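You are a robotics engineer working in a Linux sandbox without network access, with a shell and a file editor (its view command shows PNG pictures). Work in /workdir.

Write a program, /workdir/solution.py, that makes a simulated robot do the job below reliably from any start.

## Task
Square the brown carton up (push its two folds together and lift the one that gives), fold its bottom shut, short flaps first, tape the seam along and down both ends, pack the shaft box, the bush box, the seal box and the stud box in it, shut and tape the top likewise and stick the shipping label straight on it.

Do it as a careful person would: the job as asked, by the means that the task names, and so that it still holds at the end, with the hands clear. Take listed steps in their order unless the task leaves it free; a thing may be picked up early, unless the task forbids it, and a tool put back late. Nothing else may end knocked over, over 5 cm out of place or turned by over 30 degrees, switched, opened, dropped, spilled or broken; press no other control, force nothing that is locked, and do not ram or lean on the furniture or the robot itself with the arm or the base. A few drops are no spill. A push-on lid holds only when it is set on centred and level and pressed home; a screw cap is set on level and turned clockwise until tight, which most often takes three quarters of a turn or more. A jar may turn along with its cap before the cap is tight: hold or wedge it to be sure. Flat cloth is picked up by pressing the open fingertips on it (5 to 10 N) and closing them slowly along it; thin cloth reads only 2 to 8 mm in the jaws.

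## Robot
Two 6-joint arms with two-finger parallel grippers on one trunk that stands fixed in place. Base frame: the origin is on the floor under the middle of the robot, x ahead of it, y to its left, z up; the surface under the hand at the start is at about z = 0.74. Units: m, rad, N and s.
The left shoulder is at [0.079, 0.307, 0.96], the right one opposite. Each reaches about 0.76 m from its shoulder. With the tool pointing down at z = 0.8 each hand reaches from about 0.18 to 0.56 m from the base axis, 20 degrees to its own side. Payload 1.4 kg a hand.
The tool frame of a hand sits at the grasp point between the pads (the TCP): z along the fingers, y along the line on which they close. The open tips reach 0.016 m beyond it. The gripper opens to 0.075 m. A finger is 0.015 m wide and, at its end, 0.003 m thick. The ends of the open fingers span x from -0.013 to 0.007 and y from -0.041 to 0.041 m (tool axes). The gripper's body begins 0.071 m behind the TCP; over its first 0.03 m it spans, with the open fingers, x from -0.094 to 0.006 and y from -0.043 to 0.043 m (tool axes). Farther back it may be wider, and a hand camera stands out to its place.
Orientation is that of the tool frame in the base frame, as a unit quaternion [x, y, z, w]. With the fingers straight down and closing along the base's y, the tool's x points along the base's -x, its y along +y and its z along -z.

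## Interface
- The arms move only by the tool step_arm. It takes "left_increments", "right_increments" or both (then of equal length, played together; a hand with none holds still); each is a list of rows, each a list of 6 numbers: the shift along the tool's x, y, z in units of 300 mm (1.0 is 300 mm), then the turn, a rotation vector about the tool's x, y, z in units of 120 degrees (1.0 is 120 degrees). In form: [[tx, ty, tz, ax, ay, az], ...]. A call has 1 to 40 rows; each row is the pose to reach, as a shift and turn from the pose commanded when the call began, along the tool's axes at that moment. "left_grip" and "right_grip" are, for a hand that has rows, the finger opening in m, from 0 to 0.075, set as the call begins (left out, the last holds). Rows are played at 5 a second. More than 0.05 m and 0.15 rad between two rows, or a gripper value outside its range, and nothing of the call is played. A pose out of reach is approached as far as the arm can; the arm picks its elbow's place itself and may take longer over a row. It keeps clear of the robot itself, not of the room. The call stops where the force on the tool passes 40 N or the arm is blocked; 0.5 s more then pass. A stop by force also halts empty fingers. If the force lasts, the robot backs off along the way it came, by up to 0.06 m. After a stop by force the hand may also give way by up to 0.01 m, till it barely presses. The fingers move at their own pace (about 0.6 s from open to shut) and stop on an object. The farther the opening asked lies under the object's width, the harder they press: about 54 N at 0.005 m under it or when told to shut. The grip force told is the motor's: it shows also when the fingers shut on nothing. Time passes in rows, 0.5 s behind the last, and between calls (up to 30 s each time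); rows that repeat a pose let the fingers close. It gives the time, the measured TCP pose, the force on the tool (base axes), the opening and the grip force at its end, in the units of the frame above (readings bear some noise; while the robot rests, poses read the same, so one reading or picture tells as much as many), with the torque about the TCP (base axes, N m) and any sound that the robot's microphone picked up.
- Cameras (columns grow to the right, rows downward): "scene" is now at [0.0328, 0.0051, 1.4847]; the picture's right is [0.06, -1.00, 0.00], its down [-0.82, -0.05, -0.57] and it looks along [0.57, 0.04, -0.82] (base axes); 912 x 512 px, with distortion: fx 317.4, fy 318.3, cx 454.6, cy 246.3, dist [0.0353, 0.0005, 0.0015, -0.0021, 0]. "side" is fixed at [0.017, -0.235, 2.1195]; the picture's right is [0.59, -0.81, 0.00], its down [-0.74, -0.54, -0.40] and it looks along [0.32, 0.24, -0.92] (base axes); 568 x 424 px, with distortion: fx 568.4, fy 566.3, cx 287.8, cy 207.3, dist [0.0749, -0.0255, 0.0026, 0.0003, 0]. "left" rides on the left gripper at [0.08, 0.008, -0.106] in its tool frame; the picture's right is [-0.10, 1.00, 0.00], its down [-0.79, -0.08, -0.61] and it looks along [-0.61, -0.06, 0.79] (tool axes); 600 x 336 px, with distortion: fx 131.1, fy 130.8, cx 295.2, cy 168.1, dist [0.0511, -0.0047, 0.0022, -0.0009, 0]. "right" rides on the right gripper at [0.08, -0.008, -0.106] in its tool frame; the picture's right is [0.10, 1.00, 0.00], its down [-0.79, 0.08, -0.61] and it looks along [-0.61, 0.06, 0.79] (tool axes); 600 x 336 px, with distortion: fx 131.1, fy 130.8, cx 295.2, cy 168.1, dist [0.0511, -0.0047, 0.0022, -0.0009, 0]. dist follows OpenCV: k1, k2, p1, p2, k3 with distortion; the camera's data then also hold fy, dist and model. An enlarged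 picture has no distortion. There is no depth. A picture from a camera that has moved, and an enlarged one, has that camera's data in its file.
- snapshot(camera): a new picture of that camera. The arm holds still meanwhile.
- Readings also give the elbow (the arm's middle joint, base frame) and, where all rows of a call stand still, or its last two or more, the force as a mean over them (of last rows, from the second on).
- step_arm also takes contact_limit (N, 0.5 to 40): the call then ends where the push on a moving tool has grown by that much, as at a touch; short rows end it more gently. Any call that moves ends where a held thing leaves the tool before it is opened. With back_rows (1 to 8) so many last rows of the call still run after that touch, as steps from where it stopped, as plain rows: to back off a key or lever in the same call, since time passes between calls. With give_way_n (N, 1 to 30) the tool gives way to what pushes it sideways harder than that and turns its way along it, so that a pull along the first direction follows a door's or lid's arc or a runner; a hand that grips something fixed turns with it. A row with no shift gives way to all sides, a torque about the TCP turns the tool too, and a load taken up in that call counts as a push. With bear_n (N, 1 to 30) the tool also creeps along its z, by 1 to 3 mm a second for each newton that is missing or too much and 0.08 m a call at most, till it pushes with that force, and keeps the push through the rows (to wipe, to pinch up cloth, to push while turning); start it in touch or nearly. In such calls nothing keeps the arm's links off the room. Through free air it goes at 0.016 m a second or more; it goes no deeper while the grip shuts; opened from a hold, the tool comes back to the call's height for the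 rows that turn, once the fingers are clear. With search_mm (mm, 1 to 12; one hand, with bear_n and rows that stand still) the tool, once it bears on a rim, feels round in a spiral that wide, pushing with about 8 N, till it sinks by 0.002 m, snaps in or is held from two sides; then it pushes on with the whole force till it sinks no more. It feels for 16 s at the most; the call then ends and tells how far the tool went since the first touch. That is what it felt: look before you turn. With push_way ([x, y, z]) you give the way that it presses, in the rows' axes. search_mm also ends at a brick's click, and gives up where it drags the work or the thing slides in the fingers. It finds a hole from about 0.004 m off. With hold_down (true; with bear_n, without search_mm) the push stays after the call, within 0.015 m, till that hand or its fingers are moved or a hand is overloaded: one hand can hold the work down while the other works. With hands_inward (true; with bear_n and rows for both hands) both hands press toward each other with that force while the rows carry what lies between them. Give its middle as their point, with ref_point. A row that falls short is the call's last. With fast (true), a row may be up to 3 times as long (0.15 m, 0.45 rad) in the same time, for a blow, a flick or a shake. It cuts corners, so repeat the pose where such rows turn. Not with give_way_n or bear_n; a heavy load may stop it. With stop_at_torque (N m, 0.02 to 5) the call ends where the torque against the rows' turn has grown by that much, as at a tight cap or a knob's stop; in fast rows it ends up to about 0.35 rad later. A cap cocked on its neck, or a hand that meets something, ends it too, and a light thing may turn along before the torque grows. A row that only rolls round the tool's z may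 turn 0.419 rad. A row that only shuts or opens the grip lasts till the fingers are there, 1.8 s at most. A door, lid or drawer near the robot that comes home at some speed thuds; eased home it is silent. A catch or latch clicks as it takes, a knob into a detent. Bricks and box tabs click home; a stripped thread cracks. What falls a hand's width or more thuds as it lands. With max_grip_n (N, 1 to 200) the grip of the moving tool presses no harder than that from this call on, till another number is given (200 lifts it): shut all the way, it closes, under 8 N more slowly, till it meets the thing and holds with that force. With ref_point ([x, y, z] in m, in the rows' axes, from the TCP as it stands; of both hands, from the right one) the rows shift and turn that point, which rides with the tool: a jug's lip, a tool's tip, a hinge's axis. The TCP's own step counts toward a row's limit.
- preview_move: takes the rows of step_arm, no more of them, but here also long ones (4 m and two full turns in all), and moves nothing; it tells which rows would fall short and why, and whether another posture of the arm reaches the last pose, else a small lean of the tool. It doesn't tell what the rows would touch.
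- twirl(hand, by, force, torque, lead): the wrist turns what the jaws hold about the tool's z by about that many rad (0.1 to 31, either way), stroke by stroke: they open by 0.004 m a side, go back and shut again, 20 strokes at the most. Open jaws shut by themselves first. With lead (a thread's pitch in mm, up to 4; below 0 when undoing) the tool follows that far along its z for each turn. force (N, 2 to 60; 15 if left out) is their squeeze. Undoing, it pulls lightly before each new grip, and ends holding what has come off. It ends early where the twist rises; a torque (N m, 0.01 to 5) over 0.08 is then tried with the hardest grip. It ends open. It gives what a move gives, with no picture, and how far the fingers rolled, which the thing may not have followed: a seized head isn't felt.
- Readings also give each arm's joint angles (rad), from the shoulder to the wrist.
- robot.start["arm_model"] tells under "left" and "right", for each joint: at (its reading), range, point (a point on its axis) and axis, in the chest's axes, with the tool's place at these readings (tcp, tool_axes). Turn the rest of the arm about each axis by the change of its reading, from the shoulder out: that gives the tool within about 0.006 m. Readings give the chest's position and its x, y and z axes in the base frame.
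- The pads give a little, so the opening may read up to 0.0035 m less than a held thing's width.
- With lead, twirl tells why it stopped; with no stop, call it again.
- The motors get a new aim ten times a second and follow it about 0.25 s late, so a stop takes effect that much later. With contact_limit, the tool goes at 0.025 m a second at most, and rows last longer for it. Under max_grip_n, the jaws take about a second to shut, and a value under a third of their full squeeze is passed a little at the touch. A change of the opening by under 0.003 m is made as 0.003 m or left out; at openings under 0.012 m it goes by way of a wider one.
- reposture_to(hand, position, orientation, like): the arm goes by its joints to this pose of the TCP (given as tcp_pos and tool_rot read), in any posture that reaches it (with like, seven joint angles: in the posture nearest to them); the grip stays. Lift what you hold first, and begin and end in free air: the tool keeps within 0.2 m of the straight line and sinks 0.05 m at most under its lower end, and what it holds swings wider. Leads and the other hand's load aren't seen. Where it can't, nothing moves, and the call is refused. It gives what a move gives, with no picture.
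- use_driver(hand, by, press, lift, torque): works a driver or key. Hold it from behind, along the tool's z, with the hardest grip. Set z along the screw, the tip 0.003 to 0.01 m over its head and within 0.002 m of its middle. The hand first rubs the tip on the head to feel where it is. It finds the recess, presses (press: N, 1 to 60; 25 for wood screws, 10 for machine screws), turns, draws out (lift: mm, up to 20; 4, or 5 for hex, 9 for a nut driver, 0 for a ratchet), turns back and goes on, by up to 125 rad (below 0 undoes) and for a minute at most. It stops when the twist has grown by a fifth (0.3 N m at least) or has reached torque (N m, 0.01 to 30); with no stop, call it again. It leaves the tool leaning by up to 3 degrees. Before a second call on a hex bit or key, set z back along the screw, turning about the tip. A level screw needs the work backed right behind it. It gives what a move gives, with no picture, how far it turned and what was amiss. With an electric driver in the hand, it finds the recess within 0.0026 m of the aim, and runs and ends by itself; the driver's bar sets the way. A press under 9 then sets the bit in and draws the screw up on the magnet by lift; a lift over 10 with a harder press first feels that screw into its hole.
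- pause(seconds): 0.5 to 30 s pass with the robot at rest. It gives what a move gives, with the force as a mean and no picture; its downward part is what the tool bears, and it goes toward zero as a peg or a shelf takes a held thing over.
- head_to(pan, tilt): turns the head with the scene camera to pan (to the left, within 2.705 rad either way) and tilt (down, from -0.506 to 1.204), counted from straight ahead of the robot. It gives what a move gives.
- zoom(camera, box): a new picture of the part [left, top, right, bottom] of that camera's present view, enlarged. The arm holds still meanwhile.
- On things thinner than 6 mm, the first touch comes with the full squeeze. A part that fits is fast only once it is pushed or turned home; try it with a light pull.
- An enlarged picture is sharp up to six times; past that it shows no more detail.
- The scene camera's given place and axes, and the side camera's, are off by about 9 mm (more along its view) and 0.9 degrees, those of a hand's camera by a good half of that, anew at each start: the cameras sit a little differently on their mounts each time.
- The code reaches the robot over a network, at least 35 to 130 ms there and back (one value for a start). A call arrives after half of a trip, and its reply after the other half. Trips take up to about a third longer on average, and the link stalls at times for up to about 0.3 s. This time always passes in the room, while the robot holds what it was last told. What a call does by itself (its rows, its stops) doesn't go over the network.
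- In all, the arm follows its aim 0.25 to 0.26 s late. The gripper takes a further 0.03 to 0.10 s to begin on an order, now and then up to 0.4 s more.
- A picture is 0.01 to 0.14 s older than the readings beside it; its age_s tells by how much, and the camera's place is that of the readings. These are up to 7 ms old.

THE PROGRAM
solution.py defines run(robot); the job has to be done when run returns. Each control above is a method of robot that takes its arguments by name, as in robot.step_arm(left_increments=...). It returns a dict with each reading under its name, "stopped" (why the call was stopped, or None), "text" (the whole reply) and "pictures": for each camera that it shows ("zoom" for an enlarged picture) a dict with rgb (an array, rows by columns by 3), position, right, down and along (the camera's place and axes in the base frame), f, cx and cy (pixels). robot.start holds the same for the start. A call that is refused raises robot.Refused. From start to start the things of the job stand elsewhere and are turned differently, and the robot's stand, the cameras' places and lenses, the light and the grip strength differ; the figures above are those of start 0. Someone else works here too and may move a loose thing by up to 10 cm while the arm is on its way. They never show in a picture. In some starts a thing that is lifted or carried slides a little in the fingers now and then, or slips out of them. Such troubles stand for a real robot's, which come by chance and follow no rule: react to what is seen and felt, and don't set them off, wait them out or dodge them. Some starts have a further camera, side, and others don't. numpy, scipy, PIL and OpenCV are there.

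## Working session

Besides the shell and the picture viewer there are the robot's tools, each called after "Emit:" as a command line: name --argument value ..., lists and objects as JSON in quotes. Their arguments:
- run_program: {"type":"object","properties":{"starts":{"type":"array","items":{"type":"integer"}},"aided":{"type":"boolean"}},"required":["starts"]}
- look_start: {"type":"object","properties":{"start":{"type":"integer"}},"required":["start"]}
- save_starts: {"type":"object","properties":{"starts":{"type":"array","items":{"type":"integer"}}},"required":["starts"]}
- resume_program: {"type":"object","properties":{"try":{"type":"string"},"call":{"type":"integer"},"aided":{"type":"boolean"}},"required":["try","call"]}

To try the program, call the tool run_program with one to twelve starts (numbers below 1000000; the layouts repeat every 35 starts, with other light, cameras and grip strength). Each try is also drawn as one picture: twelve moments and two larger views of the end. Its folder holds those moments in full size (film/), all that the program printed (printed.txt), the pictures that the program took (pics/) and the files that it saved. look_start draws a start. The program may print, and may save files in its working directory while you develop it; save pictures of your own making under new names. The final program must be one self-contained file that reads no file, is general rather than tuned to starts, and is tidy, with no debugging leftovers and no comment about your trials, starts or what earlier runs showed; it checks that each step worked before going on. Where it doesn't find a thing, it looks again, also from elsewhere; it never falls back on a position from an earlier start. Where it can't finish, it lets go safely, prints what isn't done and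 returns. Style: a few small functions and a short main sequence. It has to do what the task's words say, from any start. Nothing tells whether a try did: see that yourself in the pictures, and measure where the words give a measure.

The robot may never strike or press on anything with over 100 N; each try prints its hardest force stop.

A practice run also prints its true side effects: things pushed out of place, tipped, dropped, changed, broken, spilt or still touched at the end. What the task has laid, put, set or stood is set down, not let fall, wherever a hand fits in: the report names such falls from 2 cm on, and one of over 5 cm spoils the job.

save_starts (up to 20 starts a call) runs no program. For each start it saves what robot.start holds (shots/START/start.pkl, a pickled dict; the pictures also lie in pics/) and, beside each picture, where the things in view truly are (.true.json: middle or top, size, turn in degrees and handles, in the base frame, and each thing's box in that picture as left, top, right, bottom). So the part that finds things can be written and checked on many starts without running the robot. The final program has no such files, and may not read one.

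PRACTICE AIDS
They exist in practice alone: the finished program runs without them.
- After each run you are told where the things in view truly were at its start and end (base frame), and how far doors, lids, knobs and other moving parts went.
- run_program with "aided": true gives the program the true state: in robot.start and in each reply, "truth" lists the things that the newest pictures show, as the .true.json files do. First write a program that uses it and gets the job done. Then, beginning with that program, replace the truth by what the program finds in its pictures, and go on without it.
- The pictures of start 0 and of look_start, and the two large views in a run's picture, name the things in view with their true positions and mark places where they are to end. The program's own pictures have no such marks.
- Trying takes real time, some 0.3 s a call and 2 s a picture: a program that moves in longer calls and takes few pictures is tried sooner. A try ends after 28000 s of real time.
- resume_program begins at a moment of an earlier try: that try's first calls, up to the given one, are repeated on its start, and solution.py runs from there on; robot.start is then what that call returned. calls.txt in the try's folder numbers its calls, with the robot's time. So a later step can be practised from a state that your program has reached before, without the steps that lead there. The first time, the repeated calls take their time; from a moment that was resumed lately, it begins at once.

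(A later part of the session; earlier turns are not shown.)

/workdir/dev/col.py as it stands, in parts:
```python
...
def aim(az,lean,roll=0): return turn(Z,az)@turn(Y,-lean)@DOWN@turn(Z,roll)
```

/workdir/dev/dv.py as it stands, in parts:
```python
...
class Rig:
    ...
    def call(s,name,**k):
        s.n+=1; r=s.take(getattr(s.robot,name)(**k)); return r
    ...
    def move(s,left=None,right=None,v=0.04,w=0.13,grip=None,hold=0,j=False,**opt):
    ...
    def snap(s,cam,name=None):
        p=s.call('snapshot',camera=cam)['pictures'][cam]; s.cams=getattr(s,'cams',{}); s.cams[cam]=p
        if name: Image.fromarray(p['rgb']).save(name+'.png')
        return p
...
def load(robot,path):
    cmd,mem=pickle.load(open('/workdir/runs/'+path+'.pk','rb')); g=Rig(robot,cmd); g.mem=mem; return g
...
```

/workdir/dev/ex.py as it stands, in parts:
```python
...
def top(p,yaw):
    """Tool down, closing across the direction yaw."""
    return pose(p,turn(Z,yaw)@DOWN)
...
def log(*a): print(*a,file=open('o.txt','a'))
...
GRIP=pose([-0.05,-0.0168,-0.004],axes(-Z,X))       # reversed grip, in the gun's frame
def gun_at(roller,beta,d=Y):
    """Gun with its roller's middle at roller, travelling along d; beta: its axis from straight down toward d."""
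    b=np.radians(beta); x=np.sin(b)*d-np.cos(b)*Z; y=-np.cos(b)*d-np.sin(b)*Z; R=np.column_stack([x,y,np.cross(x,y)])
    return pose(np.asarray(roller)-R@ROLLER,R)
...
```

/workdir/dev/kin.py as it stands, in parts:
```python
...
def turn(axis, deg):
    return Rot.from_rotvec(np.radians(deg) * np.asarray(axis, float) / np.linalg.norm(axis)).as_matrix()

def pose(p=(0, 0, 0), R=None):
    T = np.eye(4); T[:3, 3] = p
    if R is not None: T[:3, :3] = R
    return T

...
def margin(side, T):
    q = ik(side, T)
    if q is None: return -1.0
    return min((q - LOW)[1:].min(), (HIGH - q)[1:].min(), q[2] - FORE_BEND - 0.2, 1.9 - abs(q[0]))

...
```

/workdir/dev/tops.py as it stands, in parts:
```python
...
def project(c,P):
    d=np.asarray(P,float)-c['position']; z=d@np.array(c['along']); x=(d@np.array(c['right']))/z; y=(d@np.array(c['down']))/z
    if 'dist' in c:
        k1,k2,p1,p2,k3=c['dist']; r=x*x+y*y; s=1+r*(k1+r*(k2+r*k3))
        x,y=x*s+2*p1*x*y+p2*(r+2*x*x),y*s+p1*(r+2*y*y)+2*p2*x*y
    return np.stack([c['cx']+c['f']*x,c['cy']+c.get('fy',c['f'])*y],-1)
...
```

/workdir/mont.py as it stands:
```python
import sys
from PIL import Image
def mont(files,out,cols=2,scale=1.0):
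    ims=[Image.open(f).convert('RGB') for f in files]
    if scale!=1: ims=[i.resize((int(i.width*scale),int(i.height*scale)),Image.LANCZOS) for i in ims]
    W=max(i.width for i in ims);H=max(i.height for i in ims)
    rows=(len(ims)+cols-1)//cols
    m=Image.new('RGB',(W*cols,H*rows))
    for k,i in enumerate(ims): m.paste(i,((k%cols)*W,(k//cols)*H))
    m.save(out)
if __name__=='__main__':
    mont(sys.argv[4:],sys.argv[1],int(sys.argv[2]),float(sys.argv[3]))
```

Emit:
resume_program --try "052_start31" --call 181 --aided true

```text
start 31: the program ran to its end; ended at 787 s after 69 calls; force stops 0; side effects: spares carton back bottom is still touched; spares carton front bottom is still touched; picture: runs/060_start31/film.png
truly, at the start (base frame, m): brown carton middle [0.357, 0.168, 0.742], turned -90.0 degrees; shaft box middle [0.648, 0.315, 0.765], turned 13.0 degrees; brown carton inside top [0.313, 0.167, 0.828], turned -90.0 degrees; bush box middle [0.5, 0.406, 0.757], turned 10.0 degrees; seal box middle [0.57, 0.203, 0.753], turned 54.0 degrees; stud box middle [0.367, 0.39, 0.754], turned -4.0 degrees; shipping label middle [0.3, -0.462, 0.815], turned -118.0 degrees; brown carton back bottom flap middle [0.265, -0.003, 0.752], turned to 0.0 degrees (shut 90.0, open 0.0); brown carton back wall middle [0.359, -0.002, 0.752], turned to 178.0 degrees (shut 90.0, open 0.0); brown carton left bottom flap middle [0.267, 0.202, 0.749], turned to 0.0 degrees (shut 90.0, open 0.0); brown carton left wall middle [0.357, 0.203, 0.749], turned to 2.0 degrees (shut 90.0, open 0.0); brown carton back top flap middle [0.452, -0.001, 0.752], turned to 0.0 degrees (shut 90.0, open 0.0); brown carton front bottom flap middle [0.264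, 0.167, 0.742], turned to 0.0 degrees (shut 90.0, open 0.0); brown carton left top flap middle [0.447, 0.204, 0.749], turned to 0.0 degrees (shut 90.0, open 0.0); brown carton front top flap middle [0.451, 0.168, 0.742], turned to 0.0 degrees (shut 90.0, open 0.0); red tape gun middle [0.48, -0.273, 0.769], turned 5.0 degrees
truly, at the end (base frame, m): brown carton middle [0.318, 0.022, 0.876], turned -88.0 degrees; shaft box middle [0.648, 0.315, 0.765], turned 13.0 degrees; brown carton inside top [0.404, 0.026, 0.921], turned -88.0 degrees; bush box middle [0.5, 0.406, 0.757], turned 10.0 degrees; seal box middle [0.57, 0.203, 0.753], turned 54.0 degrees; stud box middle [0.366, 0.389, 0.754], turned -4.0 degrees; shipping label middle [0.3, -0.462, 0.815], turned -118.0 degrees; brown carton front bottom flap middle [0.361, 0.024, 0.927], turned to 90.6 degrees (shut 90.0, open 0.0); brown carton left bottom flap middle [0.401, 0.104, 0.918], turned to 96.2 degrees (shut 90.0, open 0.0); brown carton back bottom flap middle [0.458, 0.028, 0.955], turned to 49.9 degrees (shut 90.0, open 0.0); brown carton right bottom flap middle [0.408, -0.053, 0.919], turned to 95.8 degrees (shut 90.0, open 0.0); brown carton left wall middle [0.4, 0.147, 0.876], turned to 89.8 degrees (shut 90.0, open 0.0); brown carton back wall middle [0.491, 0.029, 0.876], turned to 90.2 degrees (shut 90.0, open 0.0); brown carton right wall middle [0.41, -0.096, 0.876], turned to 89.8 degrees (shut 90.0, open 0.0); brown carton front top flap middle [0.318, 0.022, 0.783], turned to 0.7 degrees (shut 90.0, open 0.0); brown carton left top flap middle [0.4, 0.147, 0.786], turned to 0.2 degrees (shut 90.0, open 0.0)
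truly, parts that move: brown carton back bottom flap turns from 90 (shut) to 0 (open) degrees: 0 at the start, -19.7 to 85 on the way, 49.9 at the end; brown carton back wall turns from 90 (shut) to 0 (open) degrees: 178 at the start, 45 to 178 on the way, 90.2 at the end; brown carton left bottom flap turns from 90 (shut) to 0 (open) degrees: 0 at the start, 0 to 152.2 on the way, 96.2 at the end; brown carton left wall turns from 90 (shut) to 0 (open) degrees: 2 at the start, 2 to 135 on the way, 89.8 at the end; brown carton back top flap turns from 90 (shut) to 0 (open) degrees: 0 at the start, -1.5 to 6.8 on the way, 4.7 at the end; brown carton front bottom flap turns from 90 (shut) to 0 (open) degrees: 0 at the start, -4.3 to 90.6 on the way, 90.6 at the end; brown carton left top flap turns from 90 (shut) to 0 (open) degrees: 0 at the start, 0 to 0.3 on the way, 0.2 at the end; brown carton front top flap turns from 90 (shut) to 0 (open) degrees: 0 at the start, -3.8 to 7 on the way, 0.7 at the end
```

```bash
cd /workdir; cat runs/060_start31/o.txt
```

```text
-20 bbf=-20 btf=4 bw=90 fbf=91 ftf=1 lbf=96 lw=90 rbf=96 rtf=-0 [ 0.6  0.3 -2. ] -> bbf=-1 btf=3 bw=90 fbf=91 ftf=2 lbf=96 lw=90 rbf=96 rtf=-0 [0.4022 0.0261 0.876 ]
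85 bbf=84 btf=3 bw=90 fbf=91 ftf=2 lbf=96 ltf=0 lw=90 rbf=96 [ 0.9  0.6 -6.6] -> bbf=50 bw=90 fbf=91 ftf=3 lbf=96 ltf=0 lw=90 rbf=96 rw=90 [0.401 0.026 0.876]
-20 bbf=-20 btf=4 bw=90 fbf=91 ftf=1 lbf=96 lw=90 rbf=96 rtf=-0 [ 0.1  0.6 -3.3] -> bbf=-1 btf=3 bw=90 fbf=91 ftf=2 lbf=96 lw=90 rbf=96 rtf=-0 [0.4022 0.0261 0.876 ]
85 bbf=85 bw=90 fbf=91 ftf=-0 lbf=96 ltf=0 lw=90 rbf=96 rw=90 [ 1.9 -0.2 -8. ] -> bbf=50 bw=90 fbf=91 ftf=1 lbf=96 ltf=0 lw=90 rbf=96 rw=90 [0.4047 0.026  0.876 ]
```

```bash
cd /workdir
cat dev/ov.py; python3 dev/tops.py; python3 -c "
from PIL import Image; print(Image.open('v/a.png').size)"
```

```text
import sys,pickle,cv2,numpy as np
sys.path.insert(0,'/workdir/dev')
from kin import *
def proj(c,P):
    d=np.asarray(P)-c['position']; z=d@np.array(c['along'])
    return np.stack([c['cx']+c['f']*(d@np.array(c['right']))/z,c['cy']+c['f']*(d@np.array(c['down']))/z],-1)
def box(x,y,z): return np.array([[a,b,c] for a in x for b in y for c in z])
def parts(o,side):
    out=[]
    for s in (1,-1):
        f=np.array([[0.007,0,0.016],[-0.008,0,0.016],[0.007,0.003,0.016],[-0.008,0.003,0.016],[0.004,0,-0.068],[-0.088,0,-0.068],[0.004,0.02,-0.068],[-0.088,0.02,-0.068]])
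        f[:,1]=s*(f[:,1]+o/2); out.append(f)
    out.append(box((-0.094,0.006),(-0.043,0.043),(-0.071,-0.095)))
    out.append(box((-0.074,-0.014),(-0.03,0.03),(-0.095,-0.2)))
    yc=0.008 if side=='left' else -0.008
    out.append(box((0.068,0.098),(yc-.015,yc+.015),(-0.10,-0.13)))
    return out
if __name__=='__main__':
    ims=[]
    for n,oo in zip(sys.argv[1::2],sys.argv[2::2]):
        c=pickle.load(open(n+'.pkl','rb')); im=cv2.imread(n+'.png'); im=cv2.resize(im,None,fx=2,fy=2,interpolation=cv2.INTER_CUBIC)
        im=(255*(im/255.)**0.6).astype(np.uint8)
        for h,side in (('L','left'),('R','right')):
            T=c[h]
            for k,p in enumerate(parts(float(oo),side)):
                uv=proj(c,p@T[:3,:3].T+T[:3,3])*2
                for i in range(8):
                    for b in (1,2,4):
                        if not i&b: cv2.line(im,tuple(uv[i].astype(int).tolist()),tuple(uv[i|b].astype(int).tolist()),[(0,255,0),(0,255,255),(255,255,0),(255,0,255),(0,0,255)][k],1,cv2.LINE_AA)
        ims.append(im)
    cv2.imwrite('/workdir/v/a.png',np.vstack(ims))
(1875, 1491)
```

View /workdir/v/a.png

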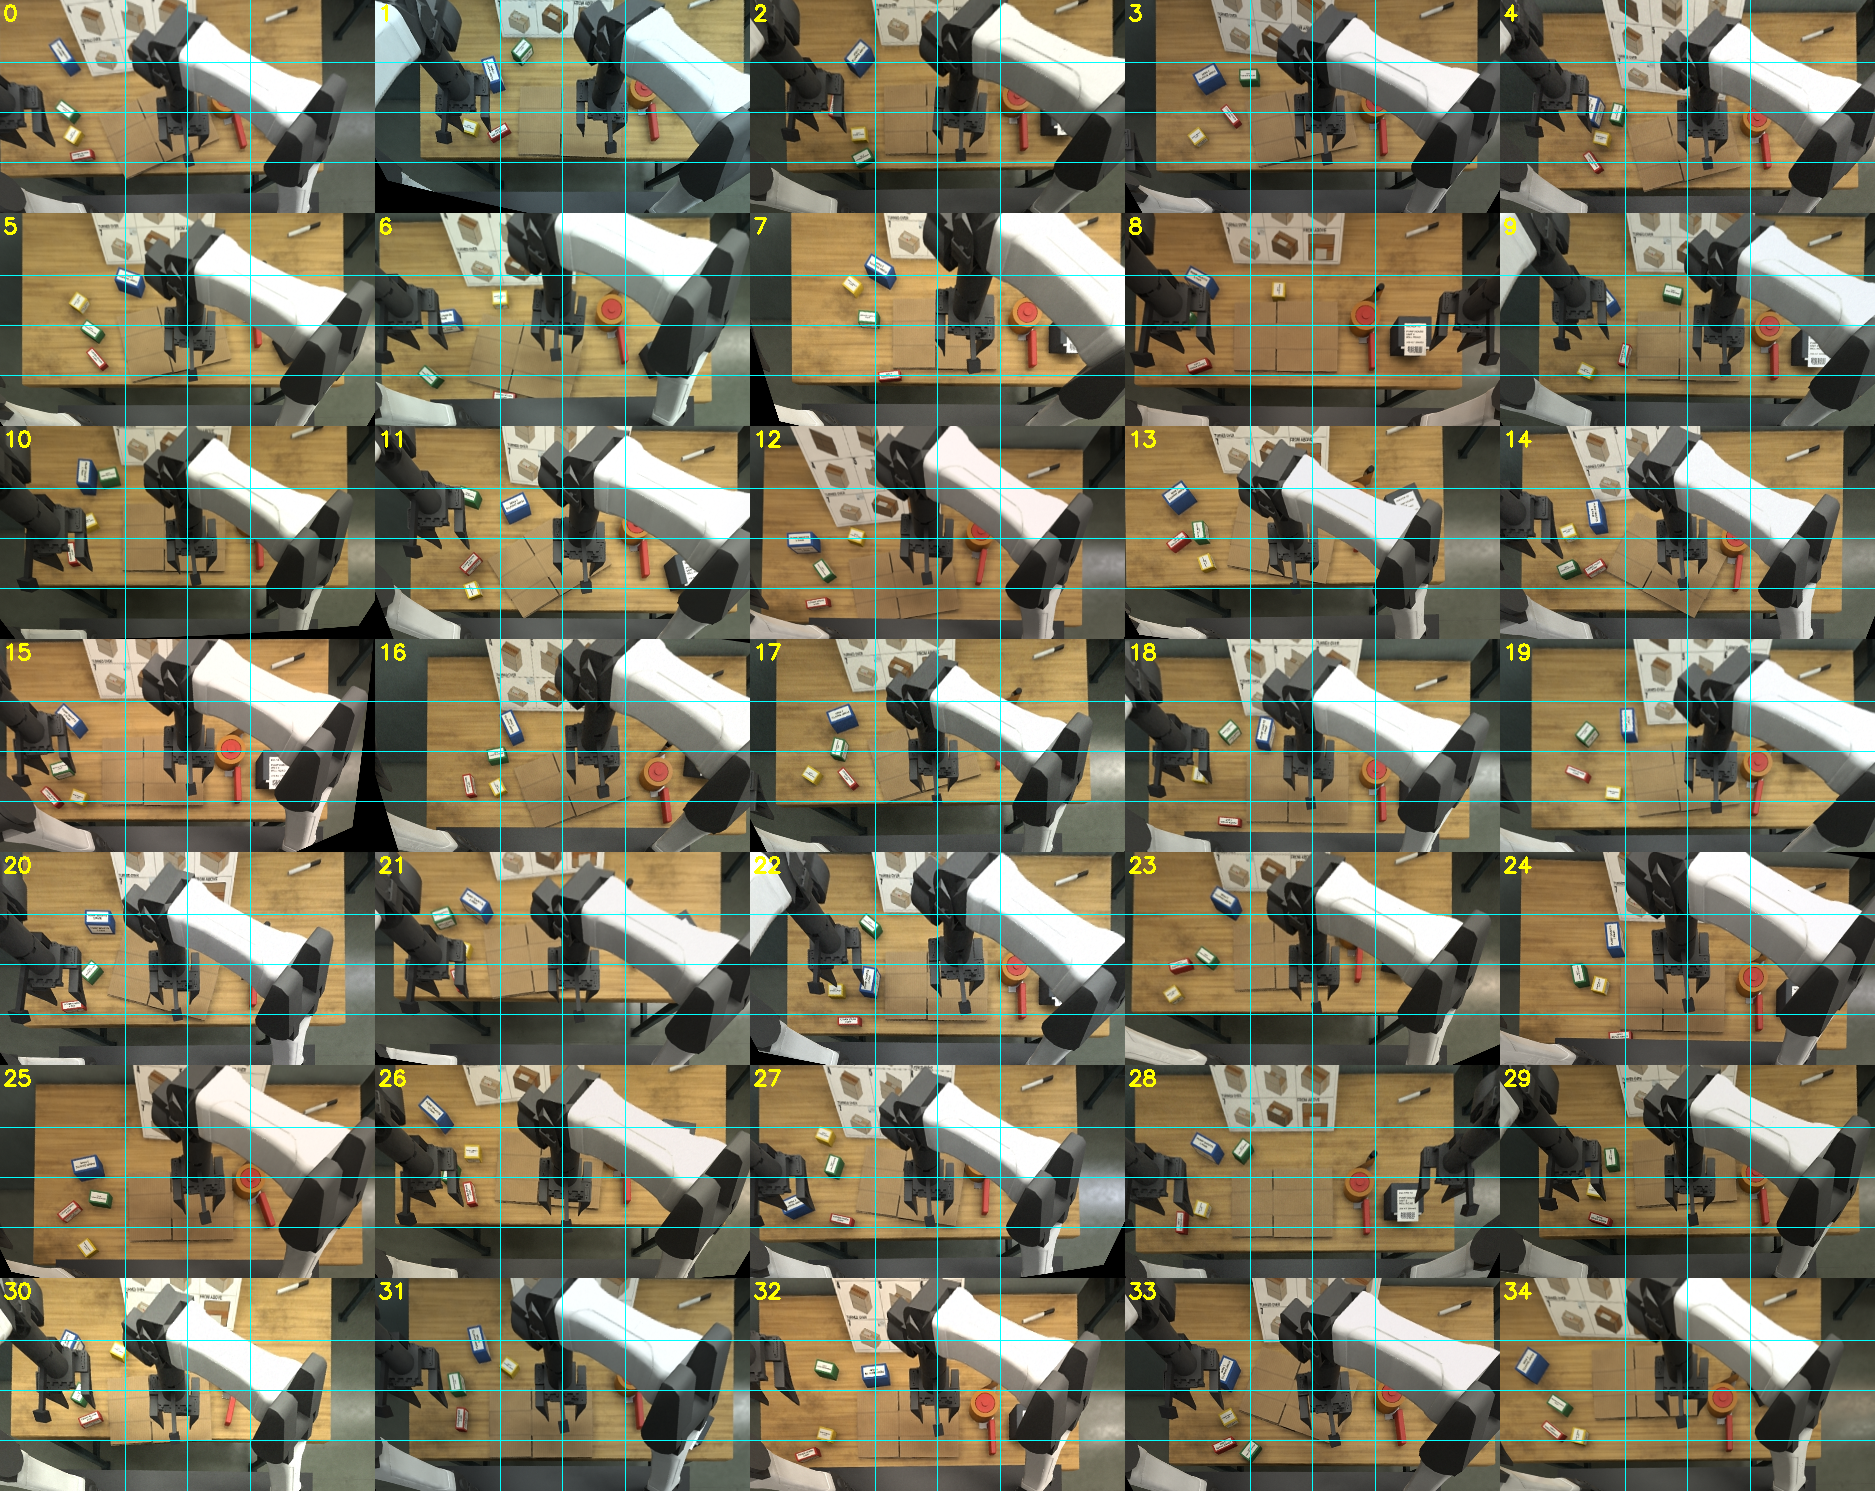

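```bash
cd /workdir; cat > solution.py <<'E'
import sys; sys.path.insert(0,'/workdir/dev')
from col import *
def prev(g,h,path):
    inv=np.linalg.inv(g.cmd[h]); rows=[]
    for T in path:
        D=inv@T; rows.append([float(v) for v in np.r_[D[:3,3]/0.3,Rot.from_matrix(D[:3,:3]).as_rotvec()/np.radians(120)]])
    return g.robot.preview_move(**{h+'_increments':rows})
def run(robot):
    g=Rig(robot); g.move(left=top([0.2,0.62,1.0],45),right=top([0.35,-0.3,1.0],0),j=True)
    for yaw in (0,20,40):
      for z in (0.88,0.95,1.03):
        R=(gun_at([0,0,0],-45,turn(Z,yaw)@Y)@GRIP)[:3,:3]
        g.move(right=pose([0.52,-0.1,1.03],R),j=True); out=[]
        for y in (-0.1,0,0.1,0.15,0.2):
            xs=np.arange(0.44,0.1,-0.01); P=[pose([x,y,z],R) for x in xs]
            r=prev(g,'right',P); 
            if yaw==0 and z==0.88 and y==0: log(r['text'])
            out.append((y,r['text'],[margin('right',T) for T in P]))
        pickle.dump(out,open(f'p_{yaw}_{z}.pk','wb'))
    g.call('head_to',pan=0,tilt=1.2); g.snap('scene','a'); g.move(left=pose([0.55,0.4,1.2],aim(0,90)),j=True); g.snap('left','b')
E
```

```text
(no output)
```

Emit:
run_program --starts '[31]'

```text
start 31: the program ran to its end; ended at 26 s after 59 calls; force stops 0; side effects: none; picture: runs/061_start31/film.png
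truly, at the start (base frame, m): brown carton middle [0.357, 0.168, 0.742], turned -90.0 degrees; shaft box middle [0.648, 0.315, 0.765], turned 13.0 degrees; brown carton inside top [0.313, 0.167, 0.828], turned -90.0 degrees; bush box middle [0.5, 0.406, 0.757], turned 10.0 degrees; seal box middle [0.57, 0.203, 0.753], turned 54.0 degrees; stud box middle [0.367, 0.39, 0.754], turned -4.0 degrees; shipping label middle [0.3, -0.462, 0.815], turned -118.0 degrees; brown carton back bottom flap middle [0.265, -0.003, 0.752], turned to 0.0 degrees (shut 90.0, open 0.0); brown carton back wall middle [0.359, -0.002, 0.752], turned to 178.0 degrees (shut 90.0, open 0.0); brown carton left bottom flap middle [0.267, 0.202, 0.749], turned to 0.0 degrees (shut 90.0, open 0.0); brown carton left wall middle [0.357, 0.203, 0.749], turned to 2.0 degrees (shut 90.0, open 0.0); brown carton back top flap middle [0.452, -0.001, 0.752], turned to 0.0 degrees (shut 90.0, open 0.0); brown carton front bottom flap middle [0.264, 0.167, 0.742], turned to 0.0 degrees (shut 90.0, open 0.0); brown carton left top flap middle [0.447, 0.204, 0.749], turned to 0.0 degrees (shut 90.0, open 0.0); brown carton front top flap middle [0.451, 0.168, 0.742], turned to 0.0 degrees (shut 90.0, open 0.0); red tape gun middle [0.48, -0.273, 0.769], turned 5.0 degrees
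truly, at the end (base frame, m): shaft box middle [0.648, 0.315, 0.765], turned 13.0 degrees; brown carton inside top [0.313, 0.167, 0.828], turned -90.0 degrees; bush box middle [0.5, 0.406, 0.757], turned 10.0 degrees; seal box middle [0.57, 0.203, 0.753], turned 54.0 degrees; stud box middle [0.367, 0.39, 0.754], turned -4.0 degrees; shipping label middle [0.3, -0.462, 0.815], turned -118.0 degrees; brown carton back top flap middle [0.452, -0.001, 0.752], turned to 0.0 degrees (shut 90.0, open 0.0); red tape gun middle [0.48, -0.273, 0.769], turned 5.0 degrees; brown carton back wall middle [0.359, -0.002, 0.752], turned to 178.0 degrees (shut 90.0, open 0.0); spares carton leaflet middle [0.796, -0.045, 0.873], turned -89.0 degrees; brown carton back bottom flap middle [0.265, -0.003, 0.752], turned to 0.0 degrees (shut 90.0, open 0.0); brown carton front top flap middle [0.451, 0.168, 0.742], turned to 0.0 degrees (shut 90.0, open 0.0); brown carton left top flap middle [0.447, 0.204, 0.749], turned to 0.0 degrees (shut 90.0, open 0.0); brown carton left wall middle [0.357, 0.203, 0.749], turned to 2.0 degrees (shut 90.0, open 0.0)
truly, parts that move: brown carton back bottom flap turns from 90 (shut) to 0 (open) degrees: 0 at the start, 0 to 0 on the way, 0 at the end; brown carton back wall turns from 90 (shut) to 0 (open) degrees: 178 at the start, 178 to 178 on the way, 178 at the end; brown carton left bottom flap turns from 90 (shut) to 0 (open) degrees: 0 at the start, 0 to 0 on the way, 0 at the end; brown carton left wall turns from 90 (shut) to 0 (open) degrees: 2 at the start, 2 to 2 on the way, 2 at the end; brown carton back top flap turns from 90 (shut) to 0 (open) degrees: 0 at the start, 0 to 0 on the way, 0 at the end; brown carton front bottom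 flap turns from 90 (shut) to 0 (open) degrees: 0 at the start, 0 to 0 on the way, 0 at the end; brown carton left top flap turns from 90 (shut) to 0 (open) degrees: 0 at the start, 0 to 0 on the way, 0 at the end; brown carton front top flap turns from 90 (shut) to 0 (open) degrees: 0 at the start, 0 to 0 on the way, 0 at the end
```

```bash
cd /workdir; R=runs/061_start31; cut -c1-900 $R/o.txt; python3 - <<'E'
import pickle,glob
o=pickle.load(open('/workdir/runs/061_start31/p_40_1.03.pk','rb'))
print(o[2][1][:900])
E
rm -f v/a.png; python3 mont.py v/a.png 2 1 $R/a.png $R/b.png
```

```text
right hand would fall short: row 16, 17, 18, 19, 20, 21, 22, 23, 24, 25, 26, 27, 28, 29, 30, 31, 32, 33, 34 (row 16: the arm would meet the robot's body; short by 0.011 m and 0.0 rad; no clear posture reaches the last pose from here)
right hand would fall short: row 30, 31, 32, 33, 34 (row 30: the arm would meet the robot's body; short by 0.011 m and 0.0 rad; no clear posture reaches the last pose from here; it does with the tool turned by [-0.244, 0.279, 0.367] rad about the base axes)
```

View /workdir/v/a.png

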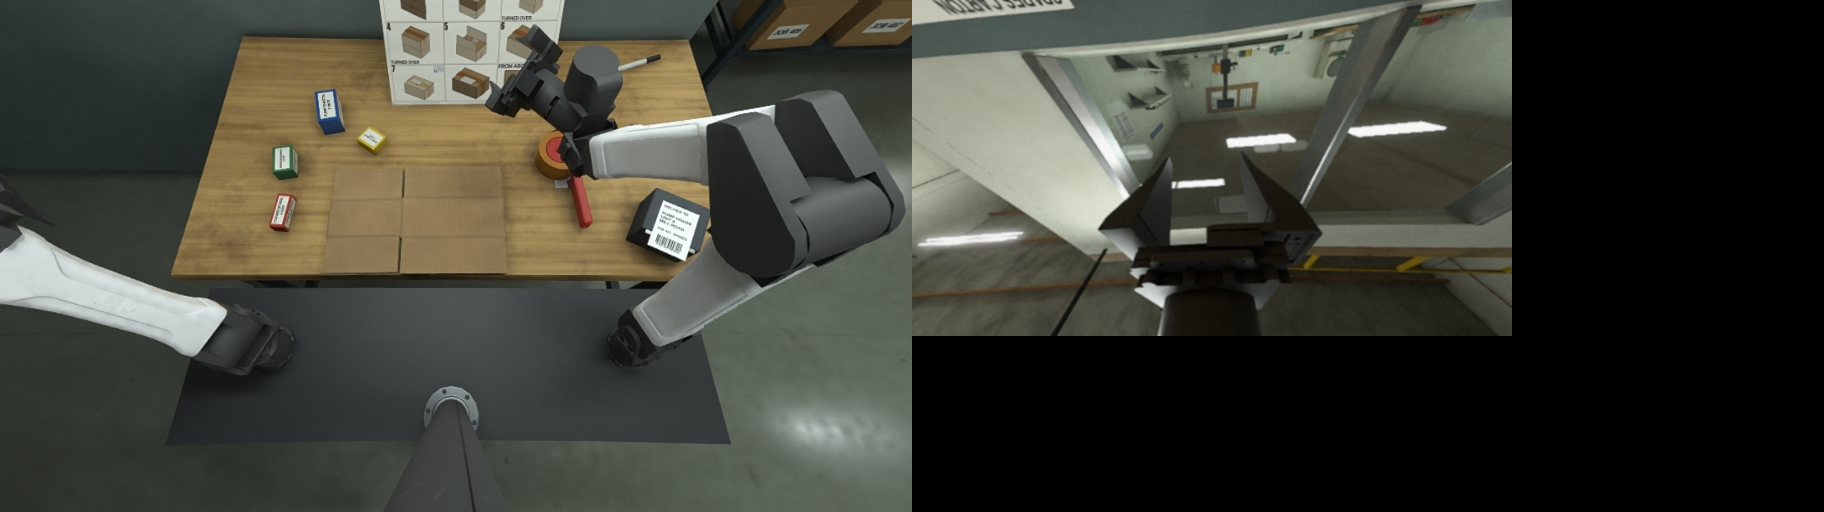

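```bash
cd /workdir; python3 - <<'E'
import pickle,re,sys
sys.path.insert(0,'dev')
from col import *
from tops import project
for yaw in (0,20,40):
  for z in (0.88,0.95,1.03):
    s=''
    for y,t,m in pickle.load(open(f'runs/061_start31/p_{yaw}_{z}.pk','rb')):
        k=re.search(r'\(row (\d+): ([^;]*)',t); i=next((i for i,v in enumerate(m) if v<0),40)
        s+=f" | y{y}: "+(f"x{0.45-0.01*int(k[1]):.2f} {k[2][-12:]}" if k else 'ok')+f" m{0.44-0.01*i:.2f}"
    print(yaw,z,s)
import json,glob
f=sorted(glob.glob('runs/061_start31/pics/*scene.json'))[-1]; c=json.load(open(f)); print({k:c[k] for k in c if k!='dist'})
c['position']=np.array(c['position'])
from scipy.optimize import least_squares
for uv in ((205,288),(690,289),(166,443),(731,444),(452,413)):
  for z in (0.88,0.90):
    r=least_squares(lambda p: project(c,[p[0],p[1],z])-uv,[0.1,0]); print(uv,z,r.x.round(3),end='; ')
  print()
E
```

```text
0 0.88  | y-0.1: x0.44 he shoulder) m0.44 | y0: x0.29 robot's body m0.31 | y0.1: x0.29 robot's body m0.24 | y0.15: x0.29 robot's body m0.24 | y0.2: x0.29 robot's body m0.24
0 0.95  | y-0.1: x0.23 he shoulder) m0.23 | y0: x0.23 he shoulder) m0.23 | y0.1: x0.23 he shoulder) m0.24 | y0.15: x0.23 he shoulder) m0.24 | y0.2: x0.23 he shoulder) m0.24
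0 1.03  | y-0.1: x0.23 he shoulder) m0.23 | y0: x0.23 he shoulder) m0.23 | y0.1: x0.23 he shoulder) m0.24 | y0.15: x0.23 he shoulder) m0.24 | y0.2: x0.23 he shoulder) m0.24
20 0.88  | y-0.1: x0.44 he shoulder) m0.44 | y0: x0.41 he shoulder) m0.43 | y0.1: x0.27 robot's body m0.04 | y0.15: x0.27 robot's body m0.04 | y0.2: x0.27 robot's body m0.04
20 0.95  | y-0.1: x0.18 robot's body m0.26 | y0: x0.17 robot's body m0.13 | y0.1: x0.18 robot's body m0.04 | y0.15: x0.16 robot's body m0.04 | y0.2: x0.22 robot's body m0.04
20 1.03  | y-0.1: x0.16 he shoulder) m0.17 | y0: x0.17 robot's body m0.13 | y0.1: x0.18 robot's body m0.04 | y0.15: x0.17 robot's body m0.04 | y0.2: x0.15 robot's body m0.04
40 0.88  | y-0.1: x0.44 he shoulder) m0.44 | y0: x0.44 he shoulder) m0.44 | y0.1: x0.29 he shoulder) m0.33 | y0.15: x0.25 robot's body m0.04 | y0.2: x0.25 robot's body m0.04
40 0.95  | y-0.1: x0.33 he shoulder) m0.33 | y0: ok m0.13 | y0.1: x0.15 robot's body m0.04 | y0.15: x0.16 robot's body m0.04 | y0.2: x0.15 robot's body m0.04
40 1.03  | y-0.1: x0.11 he shoulder) m0.16 | y0: ok m0.13 | y0.1: x0.15 robot's body m0.04 | y0.15: x0.16 robot's body m0.04 | y0.2: x0.15 robot's body m0.04
{'position': [0.0145, -0.0, 1.4682], 'right': [0.0001, -1.0, 0.0], 'down': [-0.9323, -0.0001, -0.3617], 'along': [0.3617, 0.0, -0.9323], 'f': 340.4, 'cx': 454.6, 'cy': 246.3, 'fy': 341.5, 'model': 'radial', 'age_s': 0.043}
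(205, 288) 0.88 [0.166 0.432]; (205, 288) 0.9 [0.161 0.417]; 
(690, 289) 0.88 [ 0.164 -0.411]; (690, 289) 0.9 [ 0.159 -0.397]; 
(166, 443) 0.88 [-0.065  0.423]; (166, 443) 0.9 [-0.063  0.408]; 
(731, 444) 0.88 [-0.068 -0.409]; (731, 444) 0.9 [-0.066 -0.395]; 
(452, 413) 0.88 [-0.033  0.004]; (452, 413) 0.9 [-0.031  0.004]; 
```

```bash
cd /workdir; for r in 038 039 042; do echo "# $r"; tail -n +3 runs/${r}_start31/solution.py; done; echo; tail -n +3 $(ls -d runs/*_start25 | tail -1)/solution.py; tail -20 $(ls -d runs/*_start25 | tail -1)/printed.txt | cut -c1-200; python3 -c "
import json
t=json.load(open('shots/8/pics/000_scene.true.json'))
t=t if isinstance(t,list) else t.get('things',t)
for x in t: print({k:v for k,v in x.items() if k!='box'})" | cut -c1-420
```

```text
# 038
def run(robot):
    g=resume(robot,'022_start31',60); g.lax=1; F=6; g.snap('scene'); S=78
    c=frame(g)['c']; c[2]=0.833; p0=-70
    g.move(left=up(g.cmd['left'],[0,0.05,0.01]),right=up(g.cmd['right'],[0,-0.09,0.01]))
    b=both(c,p0,s=S,out=0.025)
    g.move(left=[up(both(c,-50,s=60,out=0.05)['left'],[0,0,0.05]),b['left']],right=[up(both(c,-50,s=60,out=0.05)['right'],[0,0,0.08]),b['right']],grip={'right':0.075},j=True)
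    g.move(**both(c,p0,s=S),v=0.015); g.move(**both(c,p0,s=S,F=F),v=0.01); g.snap('scene'); print('sq',rel(g)); g.zoom('scene',c,0.3,'a')
    c2=np.array([0.40,0.025,0.915])
    g.move(**both(c2,p0,s=S,F=F),v=0.015); print('over',rel(g))
    for p in np.arange(p0+10,21,10):
        seq=[both(c2,q,s=S,F=F) for q in np.arange(p-7.5,p+1,2.5)]
        g.move(left=[b['left'] for b in seq],right=[b['right'] for b in seq]); log(p,rel(g),sh(g,'left'),sh(g,'right'))
    g.zoom('scene',c2,0.3,'b')
    g.end()
# 039
def run(robot):
    g=resume(robot,'038_start31',78); F=6; S=78; c=np.array([0.40,0.025,0.875])
    g.move(**both(c,17,s=S,F=F),v=0.01); g.move(**both(c,17,s=S,out=0.005),v=0.005); g.move(**both(c,17,s=S,out=0.04),v=0.02)
    print('stood',flaps(g),frame(g)); g.zoom('scene',c,0.3,'a')
    c=frame(g)['c']; zh=c[2]+0.047
    def P(h,th,r=0.062,out=0):
        k=1 if h=='left' else -1; t=np.radians(th)
        return tip([c[0],c[1]+k*(0.124-r*np.sin(t)+out),zh+r*np.cos(t)],side(h,45 if th<100 else 35,0))
    b=lambda *a,**k: {h:P(h,*a,**k) for h in ('left','right')}
    arc=lambda ts: {h:[P(h,t) for t in ts] for h in ('left','right')}
    g.move(**b(0,out=0.05),j=True,grip={'left':0,'right':0}); print('SAVE',g.n,flaps(g))
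    for top,hold in ((90,0),(115,0),(135,0),(135,20)):
        g.move(**arc(range(0,top+1,5)),v=0.02); s=flaps(g)
        if hold: g.call('pause',seconds=hold); g.zoom('scene',c,0.3,'b')
        g.move(**arc(range(top,-1,-15)),v=0.03); g.move(**b(0,out=0.03)); print(top,hold,s,'->',flaps(g),frame(g)['c'])
    g.call('pause',seconds=20); print(flaps(g))
    g.end()
# 042
def run(robot):
    g=resume(robot,'039_start31',109); g.snap('scene')
    c=frame(g)['c']; zh=c[2]+0.047; Rz=turn(Z,3)
    def P(h,th,r=0.066,out=0):
        k=1 if h=='left' else -1; t=np.radians(th)
        return tip(np.r_[c[:2],0]+Rz@[0,k*(0.122-r*np.sin(t)+out),zh+r*np.cos(t)],Rz@side(h,np.interp(th,[0,70,130],[45,45,15]),0))
    b=lambda *a,**k: {h:P(h,*a,**k) for h in ('left','right')}
    arc=lambda ts: {h:[P(h,t) for t in ts] for h in ('left','right')}
    def fl():
        g.snap('scene'); t=g.truth(); return t['left bottom flap']['now'],t['right bottom flap']['now']
    for a0,a1 in ((0,100),(100,120),(120,135),(135,145),(145,155)):
        g.move(**arc(range(a0,a1+1,5)),v=0.02); print(a1,fl(),push(g,'left').round(1),push(g,'right').round(1))
    g.zoom('scene',c,0.3,'a')
    for hold in (0,30,60,120):
        for i in range(hold//30): g.call('pause',seconds=30)
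        s=fl(); g.move(**arc(range(155,59,-15)),v=0.03); print(hold,s,'->',fl(),g.n)
        if hold<120: g.move(**arc(range(65,156,10)),v=0.03)
    g.move(**b(0,out=0.03)); g.call('pause',seconds=30); print(flaps(g))
    g.end()

def run(robot):
    g=Rig(robot); t=g.truth()
    shift(g,'left',[0.416,0.335,0.76],81,[0.27,0.53,0.76],81)
    h=np.array([0.444,-0.251,0.765])+turn(Z,19)@[-0.065,-0.0168,0]
    shift(g,'right',h,19,h+[0.06,-0.09,0],5,200)
    square(g,np.array([0.394,0.114,0.74]))
    g.lax=1; F=6
    c=frame(g)['c']; c[2]=0.829; p0=-50; print('SAVE',g.n)
    b=both(c,p0,out=0.04)
    g.move(left=up(g.cmd['left'],[0,0.03,0.03]),grip={'left':0.075})
    g.move(left=[up(both(c,-40,s=55,out=0.05)['left'],[0,0,0.05]),b['left']],right=[up(both(c,-40,s=55,out=0.05)['right'],[0,0,0.08]),b['right']],grip={'right':0.075},j=True)
    g.move(**both(c,p0),v=0.015); g.move(**both(c,p0,F=F),v=0.01); g.snap('scene'); print('sq',rel(g))
    c2=np.array([0.42,0.05,0.915])
    g.move(**both(c2,p0,F=F),v=0.015); print('over',rel(g))
    for p in np.arange(p0+5,41,5):
        g.move(**both(c2,p,F=F)); log(p,rel(g),sh(g,'left'),sh(g,'right'),g.now['time'])
    g.zoom('scene',c2,0.25,'b')
    g.end()
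held 0.0465
held 0.022
square 0.004 [(np.float64(2.0),), (np.float64(2.0),), (np.float64(2.0),)]
square 0.001 [(np.float64(2.0),), (np.float64(5.0),), (np.float64(10.8),)]
over 23.4 rest 2.3 # 31
SAVE 31
sq  l(5,13) r(-1,-3) t0 s2
over  l(-21,89) r(-24,68) t0 s2
  MARGIN left 0 1 -0.06 [0.4195 0.1762 0.9192] [ 0.1198  0.8845  1.4955  1.593  -1.0565 -1.3328]
  MARGIN left 0 1 -0.13 [0.4199 0.1762 0.9189] [ 0.119   0.9155  1.4608  1.6654 -1.0489 -1.3527]
{'name': 'shaft box', 'centre': [0.653, 0.43, 0.765], 'size': [0.096, 0.052, 0.05], 'yaw': -118.0, 'tilt': 0, 'foot_top_z': [0.74, 0.79]}
{'name': 'brown carton inside', 'top': [0.415, 0.195, 0.828], 'size': [0.228, 0.158], 'yaw': -90.0}
{'name': 'bush box', 'centre': [0.531, 0.497, 0.757], 'size': [0.072, 0.046, 0.034], 'yaw': 56.0, 'tilt': 0, 'foot_top_z': [0.74, 0.774]}
{'name': 'seal box', 'centre': [0.632, 0.137, 0.753], 'size': [0.056, 0.05, 0.026], 'yaw': 178.0, 'tilt': 0, 'foot_top_z': [0.74, 0.766]}
{'name': 'stud box', 'centre': [0.337, 0.442, 0.754], 'size': [0.084, 0.032, 0.028], 'yaw': 111.0, 'tilt': 0, 'foot_top_z': [0.74, 0.768]}
{'name': 'shipping label', 'centre': [0.415, -0.36, 0.815], 'size': [0.076, 0.114, 0.0], 'yaw': -90.0, 'tilt': 0, 'foot_top_z': [0.814, 0.816]}
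{'name': 'label feeder', 'centre': [0.441, -0.36, 0.777], 'size': [0.12, 0.118, 0.075], 'yaw': -90.0, 'tilt': 0, 'foot_top_z': [0.74, 0.815]}
{'name': 'brown carton left bottom flap', 'centre': [0.37, 0.23, 0.749], 'handles': [[0.335, 0.203, 0.75]], 'moves': 'turns', 'axis': [0.0, -1.0, 0.03], 'pivot': [0.413, 0.23, 0.749], 'now': 0.0, 'shut_open': [90.0, 0.0]}
{'name': 'brown carton front bottom flap', 'centre': [0.366, 0.195, 0.742], 'handles': [[0.331, 0.234, 0.742]], 'moves': 'turns', 'axis': [0.0, 1.0, 0.0], 'pivot': [0.409, 0.195, 0.742], 'now': 0.0, 'shut_open': [90.0, 0.0]}
{'name': 'red tape gun', 'centre': [0.479, -0.201, 0.769], 'size': [0.307, 0.125, 0.058], 'yaw': 2.0, 'tilt': 0, 'foot_top_z': [0.74, 0.798], 'handles': [[0.386, -0.222, 0.769]]}
{'name': 'brown carton left wall', 'centre': [0.46, 0.23, 0.749], 'moves': 'turns', 'axis': [-1.0, 0.0, 0.0], 'pivot': [0.46, 0.145, 0.75], 'now': 2.0, 'shut_open': [90.0, 0.0]}
{'name': 'brown carton back bottom flap', 'centre': [0.366, 0.025, 0.752], 'handles': [[0.331, -0.014, 0.752]], 'moves': 'turns', 'axis': [0.0, -1.0, 0.0], 'pivot': [0.409, 0.025, 0.752], 'now': 0.0, 'shut_open': [90.0, 0.0]}
{'name': 'brown carton left top flap', 'centre': [0.55, 0.23, 0.749], 'handles': [[0.585, 0.23, 0.749]], 'moves': 'turns', 'axis': [0.0, 1.0, -0.03], 'pivot': [0.507, 0.23, 0.749], 'now': 0.0, 'shut_open': [90.0, 0.0]}
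{'name': 'brown carton front top flap', 'centre': [0.554, 0.195, 0.742], 'handles': [[0.589, 0.195, 0.742]], 'moves': 'turns', 'axis': [0.0, -1.0, 0.0], 'pivot': [0.511, 0.195, 0.742], 'now': 0.0, 'shut_open': [90.0, 0.0]}
{'name': 'brown carton right bottom flap', 'centre': [0.37, -0.01, 0.745], 'handles': [[0.335, 0.017, 0.744]], 'moves': 'turns', 'axis': [0.0, 1.0, -0.03], 'pivot': [0.413, -0.01, 0.745], 'now': -0.0, 'shut_open': [90.0, 0.0]}
{'name': 'brown carton back wall', 'centre': [0.46, 0.025, 0.752], 'moves': 'turns', 'axis': [-1.0, 0.0, 0.0], 'pivot': [0.46, -0.095, 0.75], 'now': 178.0, 'shut_open': [90.0, 0.0]}
```

```bash
cd /workdir; grep -v MARGIN runs/042_start31/printed.txt | tail -6 | cut -c1-150; python3 - <<'E'
import json,glob,sys
sys.path.insert(0,'dev')
from col import *
L={}
for s in range(35):
    d={}
    for f in glob.glob(f'shots/{s}/pics/*.true.json'):
        t=json.load(open(f)); t=t if isinstance(t,list) else t['things']
        for x in t: d[x['name']]=x
    L[s]=d
pickle.dump(L,open('dev/layouts.pk','wb'))
print(set(k for d in L.values() for k in d if 'flap' not in k and 'wall' not in k))
for s,d in L.items():
    if 'spares carton leaflet' in d: print(s,d['spares carton leaflet']); break
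for s,d in L.items():
    o=f'{s:2d}'
    w=[(k,v) for k,v in d.items() if k.endswith(('left wall','back wall'))]
    for k,v in w[:1]:
        a=-np.array(v['axis']); yaw=np.degrees(np.arctan2(a[1],a[0])); c=np.array(v['centre'])+turn(Z,yaw)@[0,-0.12 if 'left' in k else 0.085,0]
        o+=f' flat {c[0]:.2f},{c[1]:5.2f},{yaw:3.0f}'
    for k in ('red tape gun','label feeder','shipping label','spares carton leaflet'):
        if k in d and not (k=='shipping label' and 'label feeder' in d): o+=f" {k.split()[-1][:4]} {d[k]['centre'][0]:.2f},{d[k]['centre'][1]:5.2f},{d[k]['yaw']:.0f}"
    for k in ('shaft','bush','seal','stud'):
        b=d.get(k+' box')
        if not b: o+=f' {k}?'; continue
        best=min([(abs(l) if margin('left',pose(np.array(b['centre'])+0.005*Z,aim(b['yaw']+f,l)))>0.05 else 99) for f in ((0,180,90,270) if k=='seal' else (0,180)) for l in range(-60,61,10)])
        if best>0: o+=f" {k}({b['centre'][0]:.2f},{b['centre'][1]:.2f}):{best}"
    print(o)
E
```

```text
155 (150.0, 155.6) [ 0.2  2.2 -1.9] [-0.1 -2.2  0.6]
0 (150.0, 155.6) -> (84.7, 88.6) 124
30 (151.4, 156.3) -> (92.5, 95.6) 129
60 (152.1, 156.4) -> (92.9, 95.7) 135
120 (152.2, 156.9) -> (93.0, 96.0) 143
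bbf=-1 bw=92 fbf=-1 lbf=93 ltf=0 lw=88 rbf=96 rtf=-0 rw=88
{'brown carton', 'shipping label', 'bush box', 'shaft box', 'red tape gun', 'seal box', 'label feeder', 'stud box', 'brown carton inside'}
 0 flat 0.45, 0.12, 22 gun 0.50,-0.16,14 labe 0.44,-0.34,-119 shaft(0.71,0.47):50
 1 flat 0.46,-0.04, -2 gun 0.53,-0.33,7 labe 0.54,-0.52,-76 shaft(0.63,0.26):30 bush(0.72,0.15):60
 2 flat 0.46, 0.01, -0 gun 0.48,-0.30,2 labe 0.41,-0.46,-90 shaft(0.68,0.30):40
 3 flat 0.45, 0.06, 12 gun 0.47,-0.23,4 labe 0.48,-0.45,-97 shaft(0.62,0.42):99 bush(0.63,0.26):99
 4 flat 0.39, 0.02, 14 gun 0.44,-0.28,6 labe 0.49,-0.48,-66
 5 flat 0.46, 0.05, 13 gun 0.56,-0.25,4 labe 0.39,-0.43,-63 shaft(0.66,0.22):99 seal(0.59,0.42):20
 6 flat 0.34, 0.14,-14 gun 0.46,-0.20,8 feed 0.33,-0.38,-68
 7 flat 0.46,-0.04, -0 gun 0.48,-0.35,2 labe 0.41,-0.51,-90 shaft(0.68,0.20):99 seal(0.63,0.31):30
 8 flat 0.46, 0.11, -0 gun 0.48,-0.20,2 feed 0.44,-0.36,-90 shaft(0.65,0.43):40 bush(0.53,0.50):10 seal(0.63,0.14):30
 9 flat 0.41, 0.01, -0 gun 0.43,-0.30,2 labe 0.36,-0.46,-90 shaft(0.57,0.33):10 bush(0.60,0.07):99
10 flat 0.51, 0.06, -0 gun 0.53,-0.25,2 labe 0.47,-0.41,-90 shaft(0.73,0.40):50 bush(0.74,0.31):99
11 flat 0.41, 0.06, 32 gun 0.49,-0.28,5 labe 0.34,-0.47,-75 shaft(0.60,0.19):20 bush(0.65,0.37):60
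12 flat 0.33, 0.13, 10 gun 0.47,-0.17,-9 labe 0.26,-0.37,-124
13 flat 0.49, 0.12,-12 gun 0.59,-0.17,-4 labe 0.56,-0.36,-67 shaft(0.66,0.51):99
14 flat 0.40, 0.11,-27 gun 0.44,-0.16,-6 feed 0.33,-0.36,-81 shaft(0.58,0.38):10
15 flat 0.41, 0.16, -0 gun 0.43,-0.15,2 feed 0.39,-0.31,-90 shaft(0.59,0.47):20
16 flat 0.37,-0.04, 21 gun 0.35,-0.37,7 labe 0.42,-0.54,-97 shaft(0.57,0.20):10
17 flat 0.51, 0.05, 16 labe 0.49,-0.46,-71 shaft(0.65,0.37):99
18 flat 0.36, 0.06, -0 gun 0.38,-0.25,2 labe 0.32,-0.41,-90 shaft(0.56,0.18):10 bush(0.57,0.33):10
19 flat 0.42, 0.00,  7 gun 0.41,-0.27,-10 labe 0.49,-0.45,-90 shaft(0.60,0.21):20 bush(0.58,0.38):10
20 flat 0.47, 0.09,-15 gun 0.48,-0.24,-3 labe 0.43,-0.42,-88 shaft(0.66,0.33):99
21 flat 0.53, 0.09,  8 labe 0.56,-0.45,-57 shaft(0.70,0.32):99 bush(0.67,0.45):99
22 flat 0.41, 0.01, -0 gun 0.43,-0.30,2 labe 0.36,-0.46,-90 bush(0.63,0.27):30
23 flat 0.55, 0.13,  2 gun 0.58,-0.15,-3 labe 0.50,-0.32,-102 shaft(0.74,0.36):99
24 flat 0.36, 0.06, -0 gun 0.38,-0.25,2 labe 0.32,-0.41,-90 shaft(0.56,0.28):10
25 flat 0.40, 0.03,  1 gun 0.44,-0.25,19 labe 0.34,-0.49,-102
26 flat 0.53, 0.05, -4 gun 0.55,-0.22,2 labe 0.58,-0.40,-98 shaft(0.72,0.48):60
27 flat 0.48, 0.09,-10 gun 0.50,-0.19,-4 labe 0.45,-0.39,-121 bush(0.55,0.39):10 seal(0.68,0.43):40
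28 flat 0.41, 0.11, -0 gun 0.43,-0.20,2 feed 0.39,-0.36,-90 shaft(0.62,0.40):30 bush(0.61,0.26):20
29 flat 0.53, 0.01,  3 gun 0.45,-0.27,5 labe 0.40,-0.51,-58 bush(0.57,0.30):10
30 flat 0.43, 0.11,  4 gun 0.52,-0.17,-11 labe 0.46,-0.39,-94 shaft(0.65,0.46):40 seal(0.65,0.27):30
31 flat 0.36, 0.08,  1 gun 0.48,-0.27,5 labe 0.30,-0.46,-118 shaft(0.65,0.32):30
32 flat 0.36, 0.11, -0 gun 0.38,-0.20,2 feed 0.34,-0.36,-90
33 flat 0.49, 0.05,-20 gun 0.44,-0.31,7 labe 0.45,-0.54,-94 shaft(0.56,0.32):10
34 flat 0.52, 0.16,  2 gun 0.39,-0.15,0 feed 0.49,-0.32,-62 shaft(0.57,0.58):30
```

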